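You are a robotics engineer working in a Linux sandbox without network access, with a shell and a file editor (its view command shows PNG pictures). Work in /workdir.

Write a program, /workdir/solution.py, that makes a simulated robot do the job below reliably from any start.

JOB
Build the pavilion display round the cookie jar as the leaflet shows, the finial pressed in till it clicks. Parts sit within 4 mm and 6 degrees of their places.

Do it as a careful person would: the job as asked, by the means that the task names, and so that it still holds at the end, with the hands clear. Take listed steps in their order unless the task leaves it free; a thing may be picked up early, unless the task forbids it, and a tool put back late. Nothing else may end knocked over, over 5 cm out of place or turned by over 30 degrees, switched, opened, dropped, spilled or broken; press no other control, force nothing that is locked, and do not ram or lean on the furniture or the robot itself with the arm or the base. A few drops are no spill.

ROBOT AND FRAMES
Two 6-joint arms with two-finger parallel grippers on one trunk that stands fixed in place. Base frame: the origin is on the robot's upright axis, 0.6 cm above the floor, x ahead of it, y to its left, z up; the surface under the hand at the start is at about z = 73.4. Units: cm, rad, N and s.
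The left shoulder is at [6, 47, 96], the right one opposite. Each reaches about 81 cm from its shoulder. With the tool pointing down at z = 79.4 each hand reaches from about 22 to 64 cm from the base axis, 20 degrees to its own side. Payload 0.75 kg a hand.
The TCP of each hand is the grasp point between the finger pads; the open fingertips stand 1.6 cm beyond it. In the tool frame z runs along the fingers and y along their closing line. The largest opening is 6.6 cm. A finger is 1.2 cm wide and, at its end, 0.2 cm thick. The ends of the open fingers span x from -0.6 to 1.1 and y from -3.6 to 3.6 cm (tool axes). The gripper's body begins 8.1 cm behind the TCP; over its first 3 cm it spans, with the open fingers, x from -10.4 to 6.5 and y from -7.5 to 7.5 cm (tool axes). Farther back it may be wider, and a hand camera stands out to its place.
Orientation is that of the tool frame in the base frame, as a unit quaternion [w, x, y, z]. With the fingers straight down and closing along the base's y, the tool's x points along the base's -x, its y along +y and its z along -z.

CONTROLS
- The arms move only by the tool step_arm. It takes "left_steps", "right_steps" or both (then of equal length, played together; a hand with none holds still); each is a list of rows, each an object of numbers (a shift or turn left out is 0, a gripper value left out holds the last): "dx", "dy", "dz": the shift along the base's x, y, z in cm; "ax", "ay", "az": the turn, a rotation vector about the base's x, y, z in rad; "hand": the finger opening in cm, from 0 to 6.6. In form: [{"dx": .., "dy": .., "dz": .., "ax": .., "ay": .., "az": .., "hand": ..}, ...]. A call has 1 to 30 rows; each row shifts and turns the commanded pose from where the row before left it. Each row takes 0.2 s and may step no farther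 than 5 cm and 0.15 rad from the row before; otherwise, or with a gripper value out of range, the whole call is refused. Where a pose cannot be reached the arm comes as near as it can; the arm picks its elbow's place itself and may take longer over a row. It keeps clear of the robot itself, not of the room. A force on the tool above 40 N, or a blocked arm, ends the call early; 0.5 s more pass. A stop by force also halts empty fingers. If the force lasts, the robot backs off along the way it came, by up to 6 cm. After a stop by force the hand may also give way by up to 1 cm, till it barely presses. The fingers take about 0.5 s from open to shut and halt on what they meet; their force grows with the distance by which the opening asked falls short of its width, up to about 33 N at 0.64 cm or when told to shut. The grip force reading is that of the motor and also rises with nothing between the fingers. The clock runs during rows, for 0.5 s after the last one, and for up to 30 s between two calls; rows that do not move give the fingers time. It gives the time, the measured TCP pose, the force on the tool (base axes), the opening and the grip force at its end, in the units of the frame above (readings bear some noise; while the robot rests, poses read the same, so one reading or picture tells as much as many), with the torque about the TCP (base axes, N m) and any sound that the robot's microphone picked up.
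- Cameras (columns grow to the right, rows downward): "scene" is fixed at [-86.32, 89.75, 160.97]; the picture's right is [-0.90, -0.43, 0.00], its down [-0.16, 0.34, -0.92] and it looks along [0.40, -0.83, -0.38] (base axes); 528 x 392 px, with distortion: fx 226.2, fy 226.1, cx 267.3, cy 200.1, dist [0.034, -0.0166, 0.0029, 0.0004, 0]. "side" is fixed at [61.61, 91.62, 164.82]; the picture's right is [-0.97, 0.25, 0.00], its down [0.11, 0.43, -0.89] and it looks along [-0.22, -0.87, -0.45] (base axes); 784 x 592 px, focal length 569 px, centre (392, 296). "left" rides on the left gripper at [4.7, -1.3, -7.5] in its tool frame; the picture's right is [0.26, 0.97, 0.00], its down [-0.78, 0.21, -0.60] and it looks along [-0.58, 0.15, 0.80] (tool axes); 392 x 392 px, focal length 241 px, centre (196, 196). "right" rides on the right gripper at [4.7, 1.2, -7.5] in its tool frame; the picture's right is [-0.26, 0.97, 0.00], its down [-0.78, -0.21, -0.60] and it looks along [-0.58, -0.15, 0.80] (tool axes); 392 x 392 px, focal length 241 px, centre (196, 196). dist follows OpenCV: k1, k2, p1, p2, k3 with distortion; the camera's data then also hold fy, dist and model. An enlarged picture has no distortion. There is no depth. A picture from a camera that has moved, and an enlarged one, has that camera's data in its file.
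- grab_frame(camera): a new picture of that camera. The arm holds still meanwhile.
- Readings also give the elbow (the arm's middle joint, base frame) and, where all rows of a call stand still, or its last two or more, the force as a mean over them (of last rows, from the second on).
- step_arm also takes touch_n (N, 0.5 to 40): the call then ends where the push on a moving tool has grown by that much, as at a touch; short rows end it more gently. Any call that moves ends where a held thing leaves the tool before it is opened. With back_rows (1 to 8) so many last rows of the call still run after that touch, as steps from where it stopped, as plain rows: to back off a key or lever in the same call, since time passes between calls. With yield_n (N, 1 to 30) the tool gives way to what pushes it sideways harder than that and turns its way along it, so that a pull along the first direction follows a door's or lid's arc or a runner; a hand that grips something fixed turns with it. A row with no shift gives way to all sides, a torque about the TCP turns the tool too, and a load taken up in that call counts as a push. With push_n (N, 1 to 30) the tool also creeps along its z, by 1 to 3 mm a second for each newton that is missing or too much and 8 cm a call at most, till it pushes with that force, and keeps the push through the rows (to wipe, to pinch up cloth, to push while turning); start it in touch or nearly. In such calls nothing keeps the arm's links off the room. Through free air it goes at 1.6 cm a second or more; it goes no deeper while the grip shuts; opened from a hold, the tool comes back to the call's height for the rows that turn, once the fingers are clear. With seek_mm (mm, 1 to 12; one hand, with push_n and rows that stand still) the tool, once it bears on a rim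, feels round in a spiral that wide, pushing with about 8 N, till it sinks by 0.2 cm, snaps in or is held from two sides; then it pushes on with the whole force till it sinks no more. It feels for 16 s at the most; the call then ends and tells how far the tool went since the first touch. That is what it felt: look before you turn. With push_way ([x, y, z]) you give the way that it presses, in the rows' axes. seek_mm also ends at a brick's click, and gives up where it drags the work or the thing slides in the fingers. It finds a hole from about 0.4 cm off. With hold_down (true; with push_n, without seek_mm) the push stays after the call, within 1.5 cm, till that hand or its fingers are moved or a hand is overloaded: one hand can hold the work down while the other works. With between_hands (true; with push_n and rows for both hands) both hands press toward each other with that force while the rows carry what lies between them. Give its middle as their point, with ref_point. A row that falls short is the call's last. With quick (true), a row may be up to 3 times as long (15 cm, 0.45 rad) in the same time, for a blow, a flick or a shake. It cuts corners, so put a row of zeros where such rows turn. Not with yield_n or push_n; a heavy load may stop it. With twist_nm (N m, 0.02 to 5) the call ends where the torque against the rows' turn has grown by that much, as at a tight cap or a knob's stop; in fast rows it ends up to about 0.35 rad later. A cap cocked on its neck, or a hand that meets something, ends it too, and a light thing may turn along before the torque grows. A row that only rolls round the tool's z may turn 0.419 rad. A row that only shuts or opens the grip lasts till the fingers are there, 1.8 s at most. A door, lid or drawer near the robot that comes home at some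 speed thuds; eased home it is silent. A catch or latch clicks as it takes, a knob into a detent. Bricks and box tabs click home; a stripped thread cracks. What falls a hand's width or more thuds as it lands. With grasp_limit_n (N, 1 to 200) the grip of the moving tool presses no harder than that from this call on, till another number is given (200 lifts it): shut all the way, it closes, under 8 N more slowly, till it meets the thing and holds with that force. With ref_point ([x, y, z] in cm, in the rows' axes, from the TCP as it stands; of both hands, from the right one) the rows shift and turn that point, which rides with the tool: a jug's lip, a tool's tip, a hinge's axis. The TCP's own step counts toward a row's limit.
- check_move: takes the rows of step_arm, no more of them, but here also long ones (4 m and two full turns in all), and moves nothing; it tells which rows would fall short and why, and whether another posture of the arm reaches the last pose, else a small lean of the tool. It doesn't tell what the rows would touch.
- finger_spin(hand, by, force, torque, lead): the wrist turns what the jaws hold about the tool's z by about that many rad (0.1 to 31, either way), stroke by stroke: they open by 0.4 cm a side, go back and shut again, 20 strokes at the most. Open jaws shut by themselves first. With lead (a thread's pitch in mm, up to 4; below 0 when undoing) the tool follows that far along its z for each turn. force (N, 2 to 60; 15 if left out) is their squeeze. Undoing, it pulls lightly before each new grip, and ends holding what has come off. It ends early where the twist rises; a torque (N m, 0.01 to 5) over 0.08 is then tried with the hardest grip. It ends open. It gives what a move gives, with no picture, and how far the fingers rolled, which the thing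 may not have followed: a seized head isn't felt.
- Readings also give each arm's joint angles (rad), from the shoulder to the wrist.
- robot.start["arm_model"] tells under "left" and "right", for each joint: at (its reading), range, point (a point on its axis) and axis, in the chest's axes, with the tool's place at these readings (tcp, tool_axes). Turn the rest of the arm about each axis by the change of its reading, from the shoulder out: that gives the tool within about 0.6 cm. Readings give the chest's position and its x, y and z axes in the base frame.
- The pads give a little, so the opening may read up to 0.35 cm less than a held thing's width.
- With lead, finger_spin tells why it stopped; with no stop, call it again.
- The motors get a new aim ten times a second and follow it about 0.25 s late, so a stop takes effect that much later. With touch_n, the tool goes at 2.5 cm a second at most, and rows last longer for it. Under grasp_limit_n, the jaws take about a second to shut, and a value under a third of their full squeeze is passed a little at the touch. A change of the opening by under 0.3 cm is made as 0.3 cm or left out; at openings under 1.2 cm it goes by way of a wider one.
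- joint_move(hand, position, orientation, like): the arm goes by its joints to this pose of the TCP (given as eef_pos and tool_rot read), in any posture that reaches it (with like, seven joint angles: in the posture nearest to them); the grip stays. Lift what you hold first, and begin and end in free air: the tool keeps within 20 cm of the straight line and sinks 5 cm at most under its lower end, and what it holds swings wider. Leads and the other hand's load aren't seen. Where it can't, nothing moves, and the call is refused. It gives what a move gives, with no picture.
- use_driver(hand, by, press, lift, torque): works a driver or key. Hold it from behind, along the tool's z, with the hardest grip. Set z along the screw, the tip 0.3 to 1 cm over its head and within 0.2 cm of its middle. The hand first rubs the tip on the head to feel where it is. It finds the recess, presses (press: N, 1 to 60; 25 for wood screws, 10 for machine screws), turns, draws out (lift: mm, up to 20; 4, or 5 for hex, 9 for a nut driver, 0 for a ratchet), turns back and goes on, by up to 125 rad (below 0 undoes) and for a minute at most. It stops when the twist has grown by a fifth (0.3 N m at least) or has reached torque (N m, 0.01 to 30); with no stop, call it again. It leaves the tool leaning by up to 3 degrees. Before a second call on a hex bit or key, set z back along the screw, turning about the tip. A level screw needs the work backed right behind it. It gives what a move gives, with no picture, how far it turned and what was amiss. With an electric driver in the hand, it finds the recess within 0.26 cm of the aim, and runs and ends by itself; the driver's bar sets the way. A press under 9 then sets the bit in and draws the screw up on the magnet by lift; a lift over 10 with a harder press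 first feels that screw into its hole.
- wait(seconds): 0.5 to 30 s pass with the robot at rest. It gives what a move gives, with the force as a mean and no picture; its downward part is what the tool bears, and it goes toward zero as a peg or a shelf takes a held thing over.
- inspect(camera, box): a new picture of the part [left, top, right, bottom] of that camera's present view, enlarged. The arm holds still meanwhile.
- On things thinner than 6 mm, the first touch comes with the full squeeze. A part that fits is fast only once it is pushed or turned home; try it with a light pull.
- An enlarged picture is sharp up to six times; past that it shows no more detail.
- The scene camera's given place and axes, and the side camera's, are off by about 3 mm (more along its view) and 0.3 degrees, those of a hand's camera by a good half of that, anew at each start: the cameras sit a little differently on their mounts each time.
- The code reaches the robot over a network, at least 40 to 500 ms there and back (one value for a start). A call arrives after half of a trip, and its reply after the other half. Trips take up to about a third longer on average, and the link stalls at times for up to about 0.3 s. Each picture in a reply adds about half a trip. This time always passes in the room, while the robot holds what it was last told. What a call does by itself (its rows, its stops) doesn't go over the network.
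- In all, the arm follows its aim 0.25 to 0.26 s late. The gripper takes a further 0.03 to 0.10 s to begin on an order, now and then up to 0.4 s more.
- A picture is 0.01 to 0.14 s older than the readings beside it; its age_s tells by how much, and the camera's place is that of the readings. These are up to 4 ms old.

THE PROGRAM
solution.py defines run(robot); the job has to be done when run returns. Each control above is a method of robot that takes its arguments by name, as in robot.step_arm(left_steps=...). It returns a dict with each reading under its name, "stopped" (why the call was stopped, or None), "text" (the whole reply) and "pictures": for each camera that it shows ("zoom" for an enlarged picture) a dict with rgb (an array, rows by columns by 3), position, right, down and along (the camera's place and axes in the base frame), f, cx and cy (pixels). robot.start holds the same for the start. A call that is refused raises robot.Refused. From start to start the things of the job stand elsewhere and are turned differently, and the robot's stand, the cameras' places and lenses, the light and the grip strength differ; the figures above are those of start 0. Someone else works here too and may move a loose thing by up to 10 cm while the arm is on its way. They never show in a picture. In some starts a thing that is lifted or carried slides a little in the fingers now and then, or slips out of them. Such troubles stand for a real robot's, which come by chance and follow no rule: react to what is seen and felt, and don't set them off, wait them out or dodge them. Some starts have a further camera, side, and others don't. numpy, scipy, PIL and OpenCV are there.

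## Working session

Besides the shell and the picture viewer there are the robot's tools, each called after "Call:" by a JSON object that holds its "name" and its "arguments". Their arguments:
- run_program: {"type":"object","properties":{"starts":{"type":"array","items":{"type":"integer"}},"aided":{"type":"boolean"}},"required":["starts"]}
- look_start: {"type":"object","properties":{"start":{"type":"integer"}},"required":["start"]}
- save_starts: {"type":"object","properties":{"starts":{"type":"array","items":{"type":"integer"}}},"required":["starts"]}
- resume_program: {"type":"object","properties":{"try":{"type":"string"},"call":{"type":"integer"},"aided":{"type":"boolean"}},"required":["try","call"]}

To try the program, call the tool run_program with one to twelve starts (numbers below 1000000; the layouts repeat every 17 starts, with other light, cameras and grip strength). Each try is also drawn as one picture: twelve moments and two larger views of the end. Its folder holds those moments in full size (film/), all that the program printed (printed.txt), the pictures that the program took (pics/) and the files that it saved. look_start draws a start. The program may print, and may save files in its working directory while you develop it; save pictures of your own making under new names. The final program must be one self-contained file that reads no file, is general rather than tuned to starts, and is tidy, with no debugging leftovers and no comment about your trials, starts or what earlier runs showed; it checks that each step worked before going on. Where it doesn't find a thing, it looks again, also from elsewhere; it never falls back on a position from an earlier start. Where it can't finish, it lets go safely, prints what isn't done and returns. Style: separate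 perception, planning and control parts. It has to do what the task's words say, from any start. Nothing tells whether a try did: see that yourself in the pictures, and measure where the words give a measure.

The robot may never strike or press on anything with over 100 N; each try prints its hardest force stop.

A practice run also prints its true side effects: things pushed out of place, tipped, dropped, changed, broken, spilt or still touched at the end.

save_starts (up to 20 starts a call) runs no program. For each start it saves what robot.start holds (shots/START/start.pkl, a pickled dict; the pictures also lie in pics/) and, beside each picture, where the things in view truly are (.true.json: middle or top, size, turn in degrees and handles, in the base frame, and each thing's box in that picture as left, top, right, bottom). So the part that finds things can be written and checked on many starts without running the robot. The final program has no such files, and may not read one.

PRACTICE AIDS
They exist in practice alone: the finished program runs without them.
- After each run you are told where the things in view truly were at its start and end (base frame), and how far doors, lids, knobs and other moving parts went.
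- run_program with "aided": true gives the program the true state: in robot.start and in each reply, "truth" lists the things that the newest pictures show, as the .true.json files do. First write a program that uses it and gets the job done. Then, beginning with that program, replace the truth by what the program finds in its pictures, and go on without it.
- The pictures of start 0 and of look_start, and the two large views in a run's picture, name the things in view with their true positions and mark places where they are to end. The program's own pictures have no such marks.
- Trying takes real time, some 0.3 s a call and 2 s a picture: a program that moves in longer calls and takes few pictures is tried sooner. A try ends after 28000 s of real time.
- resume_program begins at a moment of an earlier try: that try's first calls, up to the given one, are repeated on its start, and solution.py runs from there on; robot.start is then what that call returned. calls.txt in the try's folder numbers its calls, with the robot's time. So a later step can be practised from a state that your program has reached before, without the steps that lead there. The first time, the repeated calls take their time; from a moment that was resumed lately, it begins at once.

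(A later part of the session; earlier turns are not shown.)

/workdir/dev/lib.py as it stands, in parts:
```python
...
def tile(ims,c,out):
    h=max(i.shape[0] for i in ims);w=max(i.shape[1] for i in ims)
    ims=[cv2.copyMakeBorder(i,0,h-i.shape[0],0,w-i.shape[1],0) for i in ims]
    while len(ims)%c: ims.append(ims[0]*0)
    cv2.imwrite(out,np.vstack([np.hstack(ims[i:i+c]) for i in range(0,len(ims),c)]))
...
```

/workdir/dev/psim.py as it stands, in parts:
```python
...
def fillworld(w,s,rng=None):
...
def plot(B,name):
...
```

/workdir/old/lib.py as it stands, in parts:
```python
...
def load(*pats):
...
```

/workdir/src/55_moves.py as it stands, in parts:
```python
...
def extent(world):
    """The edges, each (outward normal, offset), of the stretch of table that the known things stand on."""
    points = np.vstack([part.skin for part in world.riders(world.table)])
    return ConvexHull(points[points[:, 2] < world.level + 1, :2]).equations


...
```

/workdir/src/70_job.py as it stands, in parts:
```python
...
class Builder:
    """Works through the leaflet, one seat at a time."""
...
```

```bash
cd /workdir; cat src/30_fit.py; cat dev/psim.py dev/log.py dev/s1.py dev/build.py dev/lib.py dev/ed.py
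```

```text
# =============================================================================
# Perception: fitting outlines to the edges in a picture, in the camera's frame
# =============================================================================

TABLE_RGB = np.array([200.0, 180.0, 160.0])
# Middle and spread of each material's (log red/green, log green/blue), once balanced on the table.
CHROMA = {"wood": ((0.38, 0.42), (0.12, 0.15)),
          "pale": ((0.14, 0.34), (0.07, 0.1)),
          "tile": ((0.66, 0.24), (0.17, 0.12)),
          "red": ((0.95, 0.02), (0.28, 0.10)),
          "teal": ((-0.80, 0.02), (0.35, 0.10)),
          "gold": ((0.28, 1.10), (0.18, 0.42)),
          "paper": ((0.0, -0.01), (0.04, 0.05))}
EYE = np.zeros(3)


def chroma(rgb):
    logs = np.log(rgb + 4.0)
    return logs[..., :2] - logs[..., 1:]


def likeness(rgb, material):
    """From 0 to 1, how well balanced colours match a material."""
    if material == "dark":
        return 1 / (1 + (rgb.max(-1) / 105) ** 6)
    middle, width = CHROMA[material]
    match = 1 / (1 + ((((chroma(rgb) - middle) / width) ** 2).sum(-1) / 3.5) ** 3)
    return match * (rgb.min(-1) > 170) if material == "paper" else match


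def balance(pixels):
    """The gains that give the table, the commonest pale surface among the pixels, its usual colour."""
    pixels = pixels[pixels.sum(1) > 250].astype(float)
    tints, middle = chroma(pixels), 1.3 * chroma(TABLE_RGB)
    for radius in (0.1, 0.07, 0.05, 0.05):
        table = norm(tints - middle) <= max(radius, np.percentile(norm(tints - middle), 10))
        middle = np.median(tints[table], 0)
    return TABLE_RGB / np.median(pixels[table], 0)


class Picture:
    """A colour-balanced picture from a hand's camera. Its frame is (right, down, along)."""

    def __init__(self, data, hand, gain):
        self.rgb = (data["rgb"] * gain).astype(np.float32)
        self.hand, self.f = hand, data["f"]
        self.centre = np.array([data["cx"], data["cy"]]) - 0.5
        self.size = np.array(self.rgb.shape[1::-1])

    def project(self, points):
        return self.f * points[..., :2] / np.maximum(points[..., 2:], 1e-3) + self.centre

    def rays(self, pixels):
        return np.c_[(pixels - self.centre) / self.f, np.ones(len(pixels))]

    def contains(self, pixels, margin=0):
        return ((pixels >= margin) & (pixels <= self.size - 1 - margin)).all(-1)

    def sample(self, pixels, blur):
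        pixels = np.clip(pixels, -10, 2000).astype(np.float32)
        return cv2.remap(cv2.GaussianBlur(self.rgb, (0, 0), blur), pixels[..., 0], pixels[..., 1],
                         cv2.INTER_CUBIC, borderMode=cv2.BORDER_REPLICATE).clip(0)


class Scan:
    """Short lines across a shape's expected outline, and the edges found on them."""

    HALF, PEAKS = 32, 4

    def __init__(self, picture, shape, T, others):
        self.picture = picture
        spacing = max(6 * norm(apply(T, shape.middle)) / picture.f, shape.radius / 40)
        spacing = min(spacing, shape.radius / 7)
        points, tangents, normals, materials, runs = shape.outline(inverse(T)[:3, 3], spacing)
        points, tangents, normals = apply(T, points), tangents @ T[:3, :3].T, normals @ T[:3, :3].T
        keep = picture.contains(picture.project(points), 5) & (points[:, 2] > 2)
        keep[keep] = ~hidden_by(others, points[keep] - 0.25 * unit(points[keep]), EYE, 0.03)
        for material in set(materials[keep]):
            rows = keep & (materials == material)
            keep[rows] = ~hidden_by(others + [(shape, T)], 4 * points[rows], EYE, -0.01, material)
        self.points, self.materials, self.runs = points[keep], materials[keep], runs[keep]
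        self.pixels, self.scale = picture.project(self.points), picture.f / self.points[:, 2]
        across = np.cross(tangents[keep], self.points)
        across *= (np.sign((across * normals[keep]).sum(1)) / (norm(across[:, :2]) + 1e-9))[:, None]
        self.normals = across[:, :2]
        self.jacobian = np.c_[across, np.cross(self.points - T[:3, 3], across)] * self.scale[:, None]

    def measure(self, cov):
        """Scores edges along each line, as far out as the covariance lets the outline lie."""
        self.sigma = np.sqrt(((self.jacobian @ cov) * self.jacobian).sum(1))
        self.step = float(np.clip(2.6 * np.percentile(self.sigma, 80) / (self.HALF - 5), 0.8, 6))
        offsets = np.arange(-self.HALF, self.HALF + 1) * self.step
        lines = self.pixels[:, None] + offsets[:, None] * self.normals[:, None]
        along = self.normals[:, None, ::-1] * (-1.6, 1.6)
        rgb = self.picture.sample(np.concatenate([lines - along, lines, lines + along]), 0.35 + 0.35 * self.step)
        rgb = rgb.reshape(3, *lines.shape[:2], 3).mean(0)
        slope = norm(np.roll(rgb, -1, 1) - np.roll(rgb, 1, 1))
        inner = (np.roll(rgb, 2, 1) + np.roll(rgb, 3, 1)) / 2
        outer = (np.roll(rgb, -2, 1) + np.roll(rgb, -3, 1)) / 2
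        brighter = np.log((outer.sum(-1) + 30) / (inner.sum(-1) + 30))
        contrast = np.hypot(norm(chroma(outer) - chroma(inner)) / 0.12, brighter / 0.3)
        match = np.empty_like(slope)
        for material in set(self.materials):
            rows = self.materials == material
            inside, outside = likeness(inner[rows], material), likeness(outer[rows], material)
            if material == "dark":
                outside = np.clip(1.15 - brighter[rows] / 0.4, 0, 1.15)
            match[rows] = inside * (1 - 0.8 * outside)
        before, after = np.roll(slope, 1, 1), np.roll(slope, -1, 1)
        sharp = slope / cv2.dilate(slope + 1e-6, np.ones((1, 7), np.uint8))
        score = match * contrast ** 2 / (1 + contrast ** 2) * sharp ** 2
        score *= (slope >= before) & (slope > after) & self.picture.contains(lines, 2)
        score[:, :4] = score[:, -4:] = 0
        self.profile = score.astype(np.float32)
        exact = offsets + self.step * (after - before) / np.maximum(2 * (2 * slope - before - after), 1e-6)
        best = np.argsort(-score, 1)[:, :self.PEAKS]
        self.scores = np.take_along_axis(score, best, 1)
        self.offsets = np.take_along_axis(exact, best, 1) * (self.scores > 0)
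        self.noise = np.hypot(0.7 * self.step, 0.025 * self.scale)
        bias = np.hypot(0.2 * self.step, 0.01 * self.scale)
        self.variance = self.noise ** 2 / 4 + np.bincount(self.runs)[self.runs] * bias ** 2

    def nearness(self, twists, width):
        """For each twist of the shape, how well each line's edges agree with it."""
        moved = (twists @ self.jacobian.T)[..., None]
        return self.scores * np.exp(-0.5 * ((self.offsets - moved) / width[:, None]) ** 2)


class Fit:
    """Moves a shape, within a prior covariance, till its outline lies on the picture's edges.

    It gives the pose, how many outline points were looked for and found, and what the picture
    alone says about a twist from that pose, as an information matrix and a pull.
    """

    CLUTTER, FEWEST = 0.06, 12

    def __init__(self, picture, shape, start, cov, others):
        self.pose, self.sought, self.found = start, 0, 0.0
        self.prior, self.moved = np.linalg.inv(cov), np.zeros(6)
        for starts in (30, 10, 4, 1, 1):
            self.scan = Scan(picture, shape, self.pose, others)
            self.sought = len(self.scan.points)
            if self.sought < self.FEWEST:
                self.found = 0.0
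                return
            self.scan.measure(cov)
            change = self._solve(cov, starts)
            self.pose = twisted(self.pose, change)
            self.moved = twist_to(start, self.pose)
            if np.abs(self.scan.jacobian @ change).max() < 2.5 and self.scan.step < 1:
                break
            cov = 9 * np.linalg.inv(self.information + 9 * self.prior) + 0.02 * cov
        self.pull = self.prior @ self.moved

    @property
    def support(self):
        return self.found / max(self.sought, 1)

    @property
    def merit(self):
        """Ranks rival fits of one thing. Holes count most, as they tell which way round it lies."""
        if self.sought < self.FEWEST:
            return -np.inf
        return (self.hits - 0.6) @ np.where(self.scan.materials == "dark", 4, 1)

    def _solve(self, cov, starts):
        scan, J = self.scan, self.scan.jacobian
        x = np.vstack([np.zeros(6), self._guesses(cov, starts - 1)])
        for slack in (0.3, 0.2, 0.13, 0.08, 0.05, 0.03, 0.01, 0, 0, 0):
            width = np.hypot(scan.noise, slack * scan.sigma)
            near = scan.nearness(x, width)
            near /= self.CLUTTER + near.sum(-1, keepdims=True)
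            near /= (scan.variance + width ** 2 - scan.noise ** 2)[:, None]
            information = (J.T * near.sum(-1)[:, None]) @ J
            pull = (near * scan.offsets).sum(-1) @ J - self.prior @ self.moved
            x = np.linalg.solve(information + self.prior, pull[..., None])[..., 0]
        near = scan.nearness(x, scan.noise).sum(-1)
        best = np.argmax(np.log1p(near / self.CLUTTER).sum(1) - self._cost(x))
        self.hits = np.minimum(near[best] / (2 * self.CLUTTER), 1)
        self.information, self.found = information[best], self.hits.sum()
        return x[best]

    def _guesses(self, cov, count):
        """The most promising of many random twists."""
        scan = self.scan
        draws = np.random.default_rng(0).standard_normal((60 * count, 6))
        draws = draws * np.linspace(0.3, 1.3, len(draws))[:, None] @ np.linalg.cholesky(cov).T
        width = 2 * int(np.clip(np.median(scan.sigma) / scan.step / 4, 1, 3)) + 1
        wide = np.log1p(cv2.dilate(scan.profile, np.ones((1, width), np.uint8)) / self.CLUTTER)
        columns = np.clip(np.rint(draws @ scan.jacobian.T / scan.step) + Scan.HALF, 0, 2 * Scan.HALF)
        worth = cv2.blur(wide, (width, 1))[np.arange(len(wide)), columns.astype(int)].sum(1)
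        return draws[np.argsort(self._cost(draws) - worth)[:count]]

    def _cost(self, changes):
        total = changes + self.moved
        return 1.5 * ((total @ self.prior) * total).sum(1)


from lib import *
from contextlib import suppress
def fillworld(w,s,rng=None):
    th=things(s);w.table.local=pose(true_pose([t for t in th if 'plinth' in t['name']][0])[2,3]*UP)
    for h in w.hands:
        if rng: h.offsets=rng.normal(0,1,6)*np.radians([1,.7,.7,3,1.5,2.5])
        w.move(h,PARKED-h.offsets)
    for t in th:
        k=kind_of(t)
        if k is POST: continue
        p=[p for p in w.of_kind(k) if not p.known][0];w.put_on_table(p,k.resting(true_pose(t),w.level),0,0)
    lf=w.of_kind(LEAFLET)[0]
    if not lf.known:
        P=np.vstack([p.skin for p in w.parts if p.known]);x=P[np.abs(P[:,1]+45)<23,0].max()
        w.put_on_table(lf,pose([x+11.5,-45,w.level],rot_z(-np.pi/2)),0,0)
    for p in w.riders(None):
        for s2 in list(range(s%17,62,17))+[170000+s%17]:
            t2=things(s2);c=[t for t in t2 if kind_of(t) is p.kind];pl=[t for t in t2 if 'plinth' in t['name']]
            for t in c if pl else []:
                T=p.kind.resting(w.plinth.world@inverse(true_pose(pl[0]))@true_pose(t),w.level)
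                if not p.known and all(norm(T[:3,3]-q.world[:3,3])>4 for q in w.of_kind(p.kind) if q.known): w.put_on_table(p,T,0,0)
o=[]
def go(a,q):
    if not in_range(a.hand,q,1): raise Setback('range'+str(np.round(q-a.hand.offsets,2)))
    a.world.move(a.hand,q-a.hand.offsets)
def follow(a,path,pace=1,**k):
    go(a,path[-1])
    if k:
        st=S[-1];p=st.part;p.parent=a.world.table;p.local=shifted(inverse(p.parent.world)@p.local,-st.shift);c=apply(st.tool,FINGERTIP)*[1,0,0]*(p.kind is not PLINTH)
        for j in range(20):
            r=p.world[:3,:3]@c;d=st.shift/20;rho=p.kind.high[0]**2/4;om=np.cross(r,d)/(rho+r@r)*UP;p.local=twisted(p.local,np.r_[d-np.cross(om,r),om])
def glide(a,T,*x,**k): go(a,a.hand.posture(T));a.clicked=bool(k);return 0
def grip(a,w): a.hand.opening=w or (S[-1].width if isinstance(S[-1],Move) else 0)
Arm.follow=follow;Arm.glide=glide;Arm.settle=glide;Arm.grip=grip;Arm.relax=lambda a:0;Arm.anchor=lambda a:setattr(a,'adrift',False)
Vision.shoot=Vision.zoom=lambda *a:1;Vision.review=Vision.watch=lambda v,*a:set(v.world.parts);Vision.track=lambda *a:True
Handler.wake=Handler.survey=Handler.search=lambda *a:0
S=[];_p=Builder.perform
def ln(T): return angle_between(T[:3,2],-UP)
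def perform(b,m):
    S.append(m);k=m.part.kind
    if len(S)>6 and all(x.part is m.part for x in S[-7:]): b.setbacks=6;raise Setback('loop')
    if isinstance(m,Move): o.append(f"{k.name[:2]}:{m.hand.name[0]}{m.cost:.0f}({ln(m.part.world@m.grasp):.1f}"+(f">{ln(m.base.world@m.place@m.grasp):.1f}" if k is FINIAL else '')+f"){'' if m.base is b.world.plinth else '*'}")
    else: o.append(f"DRAW-{k.name[:2]}:{m.hand.name[0]}{m.shift[:2].round()}")
    _p(b,m)
Builder.perform=perform
def sb(s,*a): Exception.__init__(s,*a);x='<'+a[0].upper()+'>';x in o[-3:] or o.append(x)
Setback.__init__=sb
_w=Handler.post_watcher
def pw(h,m):
    r=_w(h,m)
    if not r: o.append('NOWATCH')
    elif norm(r.camera.world[:3,3]-destination(h.world,m)[:3,3])>50: o.append('far')
    return r
Handler.post_watcher=pw
_k=Handler.park
Handler.park=lambda h,x:_k(h,x) or o.append('NOPARK')
def plot(B,name):
    w=B.world;im=np.full((330,560,3),255,np.uint8);P=lambda p:np.c_[230-p[:,1]*3.8,380-p[:,0]*3.8].astype(np.int32)
    for p in w.parts:
        if p.known: cv2.polylines(im,[cv2.convexHull(P(p.skin))],True,{LONG_BEAM:(0,0,255),SHORT_BEAM:(160,160,0),FINIAL:(0,160,255)}.get(p.kind,(90,90,90)),1+(p.parent is w.table and bool(p.kind.grips)))
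    for h in w.hands:
        for r in(60,70): cv2.circle(im,tuple(P(h.shoulder[None])[0].tolist()),int(r*3.8),(255,200,200))
    g=grid(np.arange(15,100,2),np.arange(-85,60,2))
    for p in P(g[(g@B.bounds[:,:2].T+B.bounds[:,2]<0).all(1)]): cv2.circle(im,tuple(p.tolist()),0,(0,200,0))
    cv2.putText(im,str(name),(5,20),0,.7,0);cv2.imwrite(f'/tmp/p{name}.png',im)
if __name__=='__main__':
  for s in map(int,sys.argv[1:]):
    class R: start=pickle.load(open(f'../shots/{s}/start.pkl','rb'))
    B=Builder(R);fillworld(B.world,s,np.random.default_rng(s));t0=time.time();o.clear()
    try: B.build();ok='ok'
    except Setback: ok='FAIL'
    plot(B,s);B.stand_back();print(s,ok,f'{time.time()-t0:.0f}s',' '.join(o),flush=True)
import pickle,time,traceback,os,zlib,base64
np.set_printoptions(precision=2,suppress=True,linewidth=200)
class D:
    n=0;t=0;out=None;truth=[];fits=[];pics={};snaps={};stop=None;B=None;verbose=False;setbacks=0;maxset=8;t0=time.time();state=None;recs=[]
def L(*a): print(f'[{D.n}]',*a,file=D.out,flush=True)
class Halt(BaseException): pass
def nm(p): return 'table' if not isinstance(p,Part) else p.kind.name.replace('post holder','holder').replace('cookie ','').split()[0][:6]+(str(D.B.world.of_kind(p.kind).index(p)) if len(D.B.world.of_kind(p.kind))>1 else '')
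def snap():
    w=D.B.world;fr=list(w.rows);H=D.B.handler
    return dict(cov=w.cov.copy(),frames=[{k:(('F',fr.index(v)) if isinstance(v,Frame) else v) for k,v in f.__dict__.items() if k!='kind'} for f in fr],
      arms=[{k:v for k,v in a.__dict__.items() if k not in('robot','world','hand')} for a in H.arms.values()],gains=[H.vision.gains.get(h) for h in w.hands],bounds=D.B.bounds)
def restore(B,s):
    w=B.world;fr=list(w.rows);w.cov=s['cov'].copy();B.bounds=s['bounds']
    for f,d in zip(fr,s['frames']): f.__dict__.update({k:(fr[v[1]] if isinstance(v,tuple) and len(v)==2 and isinstance(v[0],str) else v) for k,v in d.items()})
    for a,d in zip(B.handler.arms.values(),s['arms']): a.__dict__.update(d)
    for h,g in zip(w.hands,s['gains']):
        if g is not None: B.handler.vision.gains[h]=g;B.handler.vision.samples[h]=[0]*9
class Tap:
    def __init__(s,r): s.r=r;s.start=r.start;s.Refused=r.Refused
    def __getattr__(s,k):
        def f(**kw):
            D.n+=1
            try: r=getattr(s.r,k)(**kw)
            except s.Refused as e: L('REFUSED',k,e);raise
            D.t=r.get('time_s',D.t)
            if k in('grab_frame','inspect'): D.truth=r.get('truth') or [];D.data=list(r['pictures'].values())[0]
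            ex=[l for l in r['text'].splitlines() if any(x in l.lower() for x in('sound','reach','stop','click','thud','heard'))]
            if ex or r['stopped']: L('!!',k,r['stopped'],ex)
            return r
        return f
def flush_pics():
    for n,(pic,fits) in D.pics.items():
        s=2 if pic.size[0]<500 else 1
        im=cv2.resize(pic.rgb.clip(0,255).astype(np.uint8)[...,::-1],None,fx=s,fy=s,interpolation=cv2.INTER_CUBIC)
        for f in fits:
            if f.sought>=f.FEWEST:
                for p,k in zip(f.scan.pixels,f.hits): cv2.circle(im,tuple(np.rint(((p+.5)*s-.5)*8).astype(int).tolist()),12,(0,255,0) if k>.5 else (255,0,255),-1,cv2.LINE_AA,3)
        cv2.imwrite(f'f{n:04d}.jpg',cv2.resize(im,(640,640),interpolation=cv2.INTER_AREA),[1,80])
    D.pics={}
def wrap(c,name,before=None,after=None):
    o=getattr(c,name)
    def f(s,*a,**k):
        b=before(s,*a,**k) if before else None
        r=o(s,*a,**k)
        if after: after(s,r,b,*a,**k)
        return r
    setattr(c,name,f)
def _pic(s,r,b,data,hand,gain):
    if np.ndim(gain):
        if len(D.pics)>8: keep=dict(list(D.pics.items())[-3:]);flush_pics();D.pics=keep
        s.n=D.n;s.truth=D.truth;D.pics[D.n]=(s,[]);D.snaps[D.n]=dict(snap(),hand=hand.name,cam={k:data[k] for k in('f','cx','cy')},truth=D.truth)
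wrap(Picture,'__init__',after=_pic)
wrap(Fit,'__init__',after=lambda s,*a:D.fits.append(s))
def tru(p,pic):
    c=[t for t in pic.truth if t['name'].replace('pavilion ','')==p.kind.name]
    if not c: return ''
    t=min(c,key=lambda t:norm(t['centre']-p.middle));e=p.middle-t['centre']
    return f"({e[0]:.1f},{e[1]:.1f},{e[2]:.1f})"
def _tr(s,r,b,p,pic):
    F=[f for f in D.fits if f.sought>=Fit.FEWEST]
    if F:
        f=max(F,key=lambda f:f.support);D.pics.get(pic.n,(0,[]))[1].append(f);d=twist_to(b,inverse(pic.hand.camera.world)@p.world)
        D.recs.append(f"{'' if D.last==pic.n else f'#{pic.n}{pic.hand.name[0]} '}{nm(p)}{'=' if r else '?' if r is None else '!'}{f.support*100:.0f}{'w'*(len(F)>1)}"+(f"/{norm(d[:3]):.2f}{tru(p,pic)}" if r and (norm(d[:3])>.15 or p.parent in[h.tool for h in s.world.hands]) else ''));D.last=pic.n
D.last=0
wrap(Vision,'track',lambda s,p,pic:(D.fits.clear(),inverse(pic.hand.camera.world)@p.world)[1],_tr)
def _sp(s,r,b,p,pic):
    F=[f for f in D.fits if f.sought>=Fit.FEWEST]
    if F:
        f=max([f for f in F if f.scan.picture is F[-1].scan.picture],key=lambda f:f.merit);D.pics.get(f.scan.picture.n,(0,[]))[1].append(f)
        D.recs.append(f"#{pic.n}{'SPOT' if r else 'nospot'}:{nm(p)}{f.support*100:.0f}/{f.sought}"+(tru(p,pic) if r else ''))
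wrap(Vision,'spot',lambda *a:D.fits.clear(),_sp)
def _fl(*a,**k):
    if D.recs: L('  see',' '.join(D.recs));D.recs=[];D.last=0
for _n in('review','watch'): wrap(Vision,_n,after=_fl)
def lean(T): return angle_between(T[:3,2],-UP)
def _mv(tag):
    def f(s,m,*a):
        D.snaps[D.n]={**D.snaps.get(D.n,{}),'resume':snap()}
        L(tag,nm(m.part),m.hand.name,f'cost {m.cost:.1f} lean {lean(m.part.world@m.grasp):.2f}>{lean(m.base.world@m.place@m.grasp):.2f} open {m.opening:.1f} at',m.part.middle,'to',nm(m.base),m.place[:3,3],f't={D.t:.0f} real={time.time()-D.t0:.0f} cpu={time.process_time():.0f}')
        if tag=='PICK' and D.stop and D.stop(m): raise Halt
    return f
wrap(Handler,'pick_up',_mv('PICK'),lambda s,r,b,m:L('  held',m.hand.opening));wrap(Handler,'set_down',_mv('SET'))
wrap(Handler,'measure',after=lambda s,r,b,m,w:L('  misfit',*misfit(s.world,m),'inhand',twist_to(pose(),m.part.local@m.grasp)))
def _lg(s,r,b,m,w):
    _fl();L('  DONE',twist_to(m.place,m.part.local))
wrap(Handler,'let_go',lambda s,m,w:L('  letgo',*misfit(s.world,m)),_lg)
wrap(Handler,'draw',lambda s,k:L('DRAW',nm(k.part),k.hand.name,k.part.middle,k.shift,f'lean {lean(k.part.world@k.tool):.2f}'))
wrap(Handler,'search',lambda s,p,*a:L('SEARCH',nm(p),p.hint))
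wrap(Handler,'survey',after=lambda s,*a:L('SURVEYED',f'{s.world.level:.2f}',[np.degrees(h.offsets).round(1) for h in s.world.hands],'lost',[nm(p) for p in s.world.parts if not p.known]))
wrap(Arm,'glide',lambda s,*a:D.n,lambda s,r,b,T,*a:L('    glide',r,D.n-b,(s.hand.tool.world-T)[:3,3],s.force))
wrap(Arm,'settle',lambda s,*a:D.n,lambda s,r,b,T,P,*a:D.n>b and L('    settle',r,D.n-b,(apply(s.hand.tool.world,P)-apply(T,P))[0]))
def _st(s,r,b,T):
    e=twist_to(T,s.hand.tool.world);print(f'[{D.n}]',s.hand.name[0],T[:3,3],e[:3],np.degrees(e[3:]),np.degrees(s.command-s.hand.readings),s.force,f'{np.degrees(s.droop):.3f}',file=D.steps)
wrap(Arm,'step_to',after=_st)
def _sb(s,*a):
    Exception.__init__(s,*a);_fl();L('SETBACK',*a);D.setbacks+=1
    if D.setbacks>D.maxset: raise Halt
Setback.__init__=_sb
wrap(Builder,'__init__',after=lambda s,*a:(setattr(D,'B',s),D.state and restore(s,D.state)))
_run=run
def run(robot):
    D.out=open('out.txt','w');D.steps=open('steps.txt','w');D.t0=time.time();tap=Tap(robot)
    if D.state: tap.start={**D.start,**{k:v for k,v in robot.start.items() if k!='pictures'}};Handler.survey=lambda s:None
    try: _run(tap)
    except Halt: L('HALT')
    except Exception: L(traceback.format_exc());print('crash')
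    _fl();flush_pics();L(f'END t={D.t:.0f} real={time.time()-D.t0:.0f} cpu={time.process_time():.0f}');D.out.close();D.steps.close()
    for s in D.snaps.values():
        if 'cov' in s: s['cov']=s['cov'].astype(np.float32)
    st={k:v for k,v in tap.start.items() if k!='pictures'};st['pictures']={h:{**tap.start['pictures'][h],'rgb':tap.start['pictures'][h]['rgb']*0} for h in('left','right')}
    open('snaps.pkz','wb').write(zlib.compress(pickle.dumps(dict(start=st,snaps=D.snaps)),1))
D.maxset=5
import glob,sys
s=''.join(open(f).read() for f in sorted(glob.glob('/workdir/src/*.py'))).rstrip()+'\n'
for f in sys.argv[1:]: s+='\n\n'+open(f'/workdir/dev/{f}.py').read()
open('/workdir/solution.py','w').write(s)
compile(s,'s','exec');print(len(s.splitlines()),'lines')
import pickle,glob,sys,time,json,os
os.environ.setdefault('OMP_NUM_THREADS','1');os.environ.setdefault('OPENBLAS_NUM_THREADS','1')
for _f in sorted(glob.glob('/workdir/src/*.py')): exec(compile(open(_f).read(),_f,'exec'))
np.set_printoptions(precision=3,suppress=True,linewidth=200)
def camT(e):
    R=np.c_[e['right'],e['down'],e['along']];u,_,v=np.linalg.svd(R);return pose(e['position'],u@v)
def gain_of(es): return balance(np.concatenate([e['rgb'][::4,::4].reshape(-1,3) for e in es]))
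def kind_of(t): return [k for k in KIT if t['name'].replace('pavilion ','')==k.name][0]
def true_pose(t):
    n=t['name'];c=np.array(t['centre']);R=rot_z(np.radians(t['yaw']));z=t['foot_top_z'][0]
    z=(z+c[2]-t['size'][2]/2+t['foot_top_z'][1]-t['size'][2])/3 if n!='finial' else z
    T=pose([c[0],c[1],z],R)
    if 'plinth' in n: T=T@pose([0,1.2,0])
    if n=='post': T=T@pose([0,0,1.6])
    if 'beam' in n: T=T@pose([0,0,.8])
    if n=='finial': T=pose(c,R@rot_y(-np.radians(t['tilt'])))@pose([0,0,-1.2])
    return T
def draw(pic,fits,s=2):
    im=cv2.resize(pic.rgb.clip(0,255).astype(np.uint8)[...,::-1],None,fx=s,fy=s,interpolation=cv2.INTER_CUBIC)
    for f in fits:
        if f.sought>=f.FEWEST:
            for p,k in zip(f.scan.pixels,f.hits):
                cv2.circle(im,tuple(np.rint(((p+.5)*s-.5)*8).astype(int).tolist()),8,(0,255,0) if k>.5 else (255,0,255),-1,cv2.LINE_AA,3)
    return im
def tile(ims,c,out):
    h=max(i.shape[0] for i in ims);w=max(i.shape[1] for i in ims)
    ims=[cv2.copyMakeBorder(i,0,h-i.shape[0],0,w-i.shape[1],0) for i in ims]
    while len(ims)%c: ims.append(ims[0]*0)
    cv2.imwrite(out,np.vstack([np.hstack(ims[i:i+c]) for i in range(0,len(ims),c)]))
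def q2R(q): return Rotation.from_quat([q[1],q[2],q[3],q[0]]).as_matrix()
def toolT(r,h): return pose(r[h+'_eef_pos'],q2R(r[h+'_tool_rot']))
MOUNT={'left':pose([4.636,-1.243,-7.461],rot([-0.5436,-0.4188,1.2645])),'right':pose([4.70,1.29,-7.563],rot([-0.448,-0.5823,1.7603]))}
def things(s):
    seen={}
    for f in glob.glob(f'/workdir/shots/{s}/pics/*.true.json'):
        for t in json.load(open(f))['things']: seen[(t['name'],tuple(t['centre']))]=t
    return sorted(seen.values(),key=lambda t:t['name'])
import glob
def sub(a,b,n=1):
    hits=[f for f in glob.glob('/workdir/src/*.py') if a in open(f).read()]
    assert len(hits)==1,(len(hits),a[:70])
    s=open(hits[0]).read();assert s.count(a)==n,(s.count(a),a[:70]);open(hits[0],'w').write(s.replace(a,b))
def between(a,z,b):
    "replace from the start of a up to (not including) z"
    hits=[f for f in glob.glob('/workdir/src/*.py') if a in open(f).read()]
    assert len(hits)==1,(len(hits),a[:70])
    s=open(hits[0]).read();assert s.count(a)==1,a;i=s.index(a);j=s.index(z,i+1) if z else len(s);open(hits[0],'w').write(s[:i]+b+s[j:])
```

```bash
cd /workdir/dev; cat > t12.py <<'E'
from psim import *
ims=[]
for s in map(int,sys.argv[1:]):
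    class R: start=pickle.load(open(f'../shots/{s}/start.pkl','rb'))
    B=Builder(R);fillworld(B.world,s,np.random.default_rng(s));B.bounds=extent(B.world);plot(B,s);ims.append(cv2.imread(f'/tmp/p{s}.png'))
tile(ims,3,'/tmp/all.png')
E
python t12.py 1 3 5 8 11 12 14 16 6
```

```text
(no output)
```

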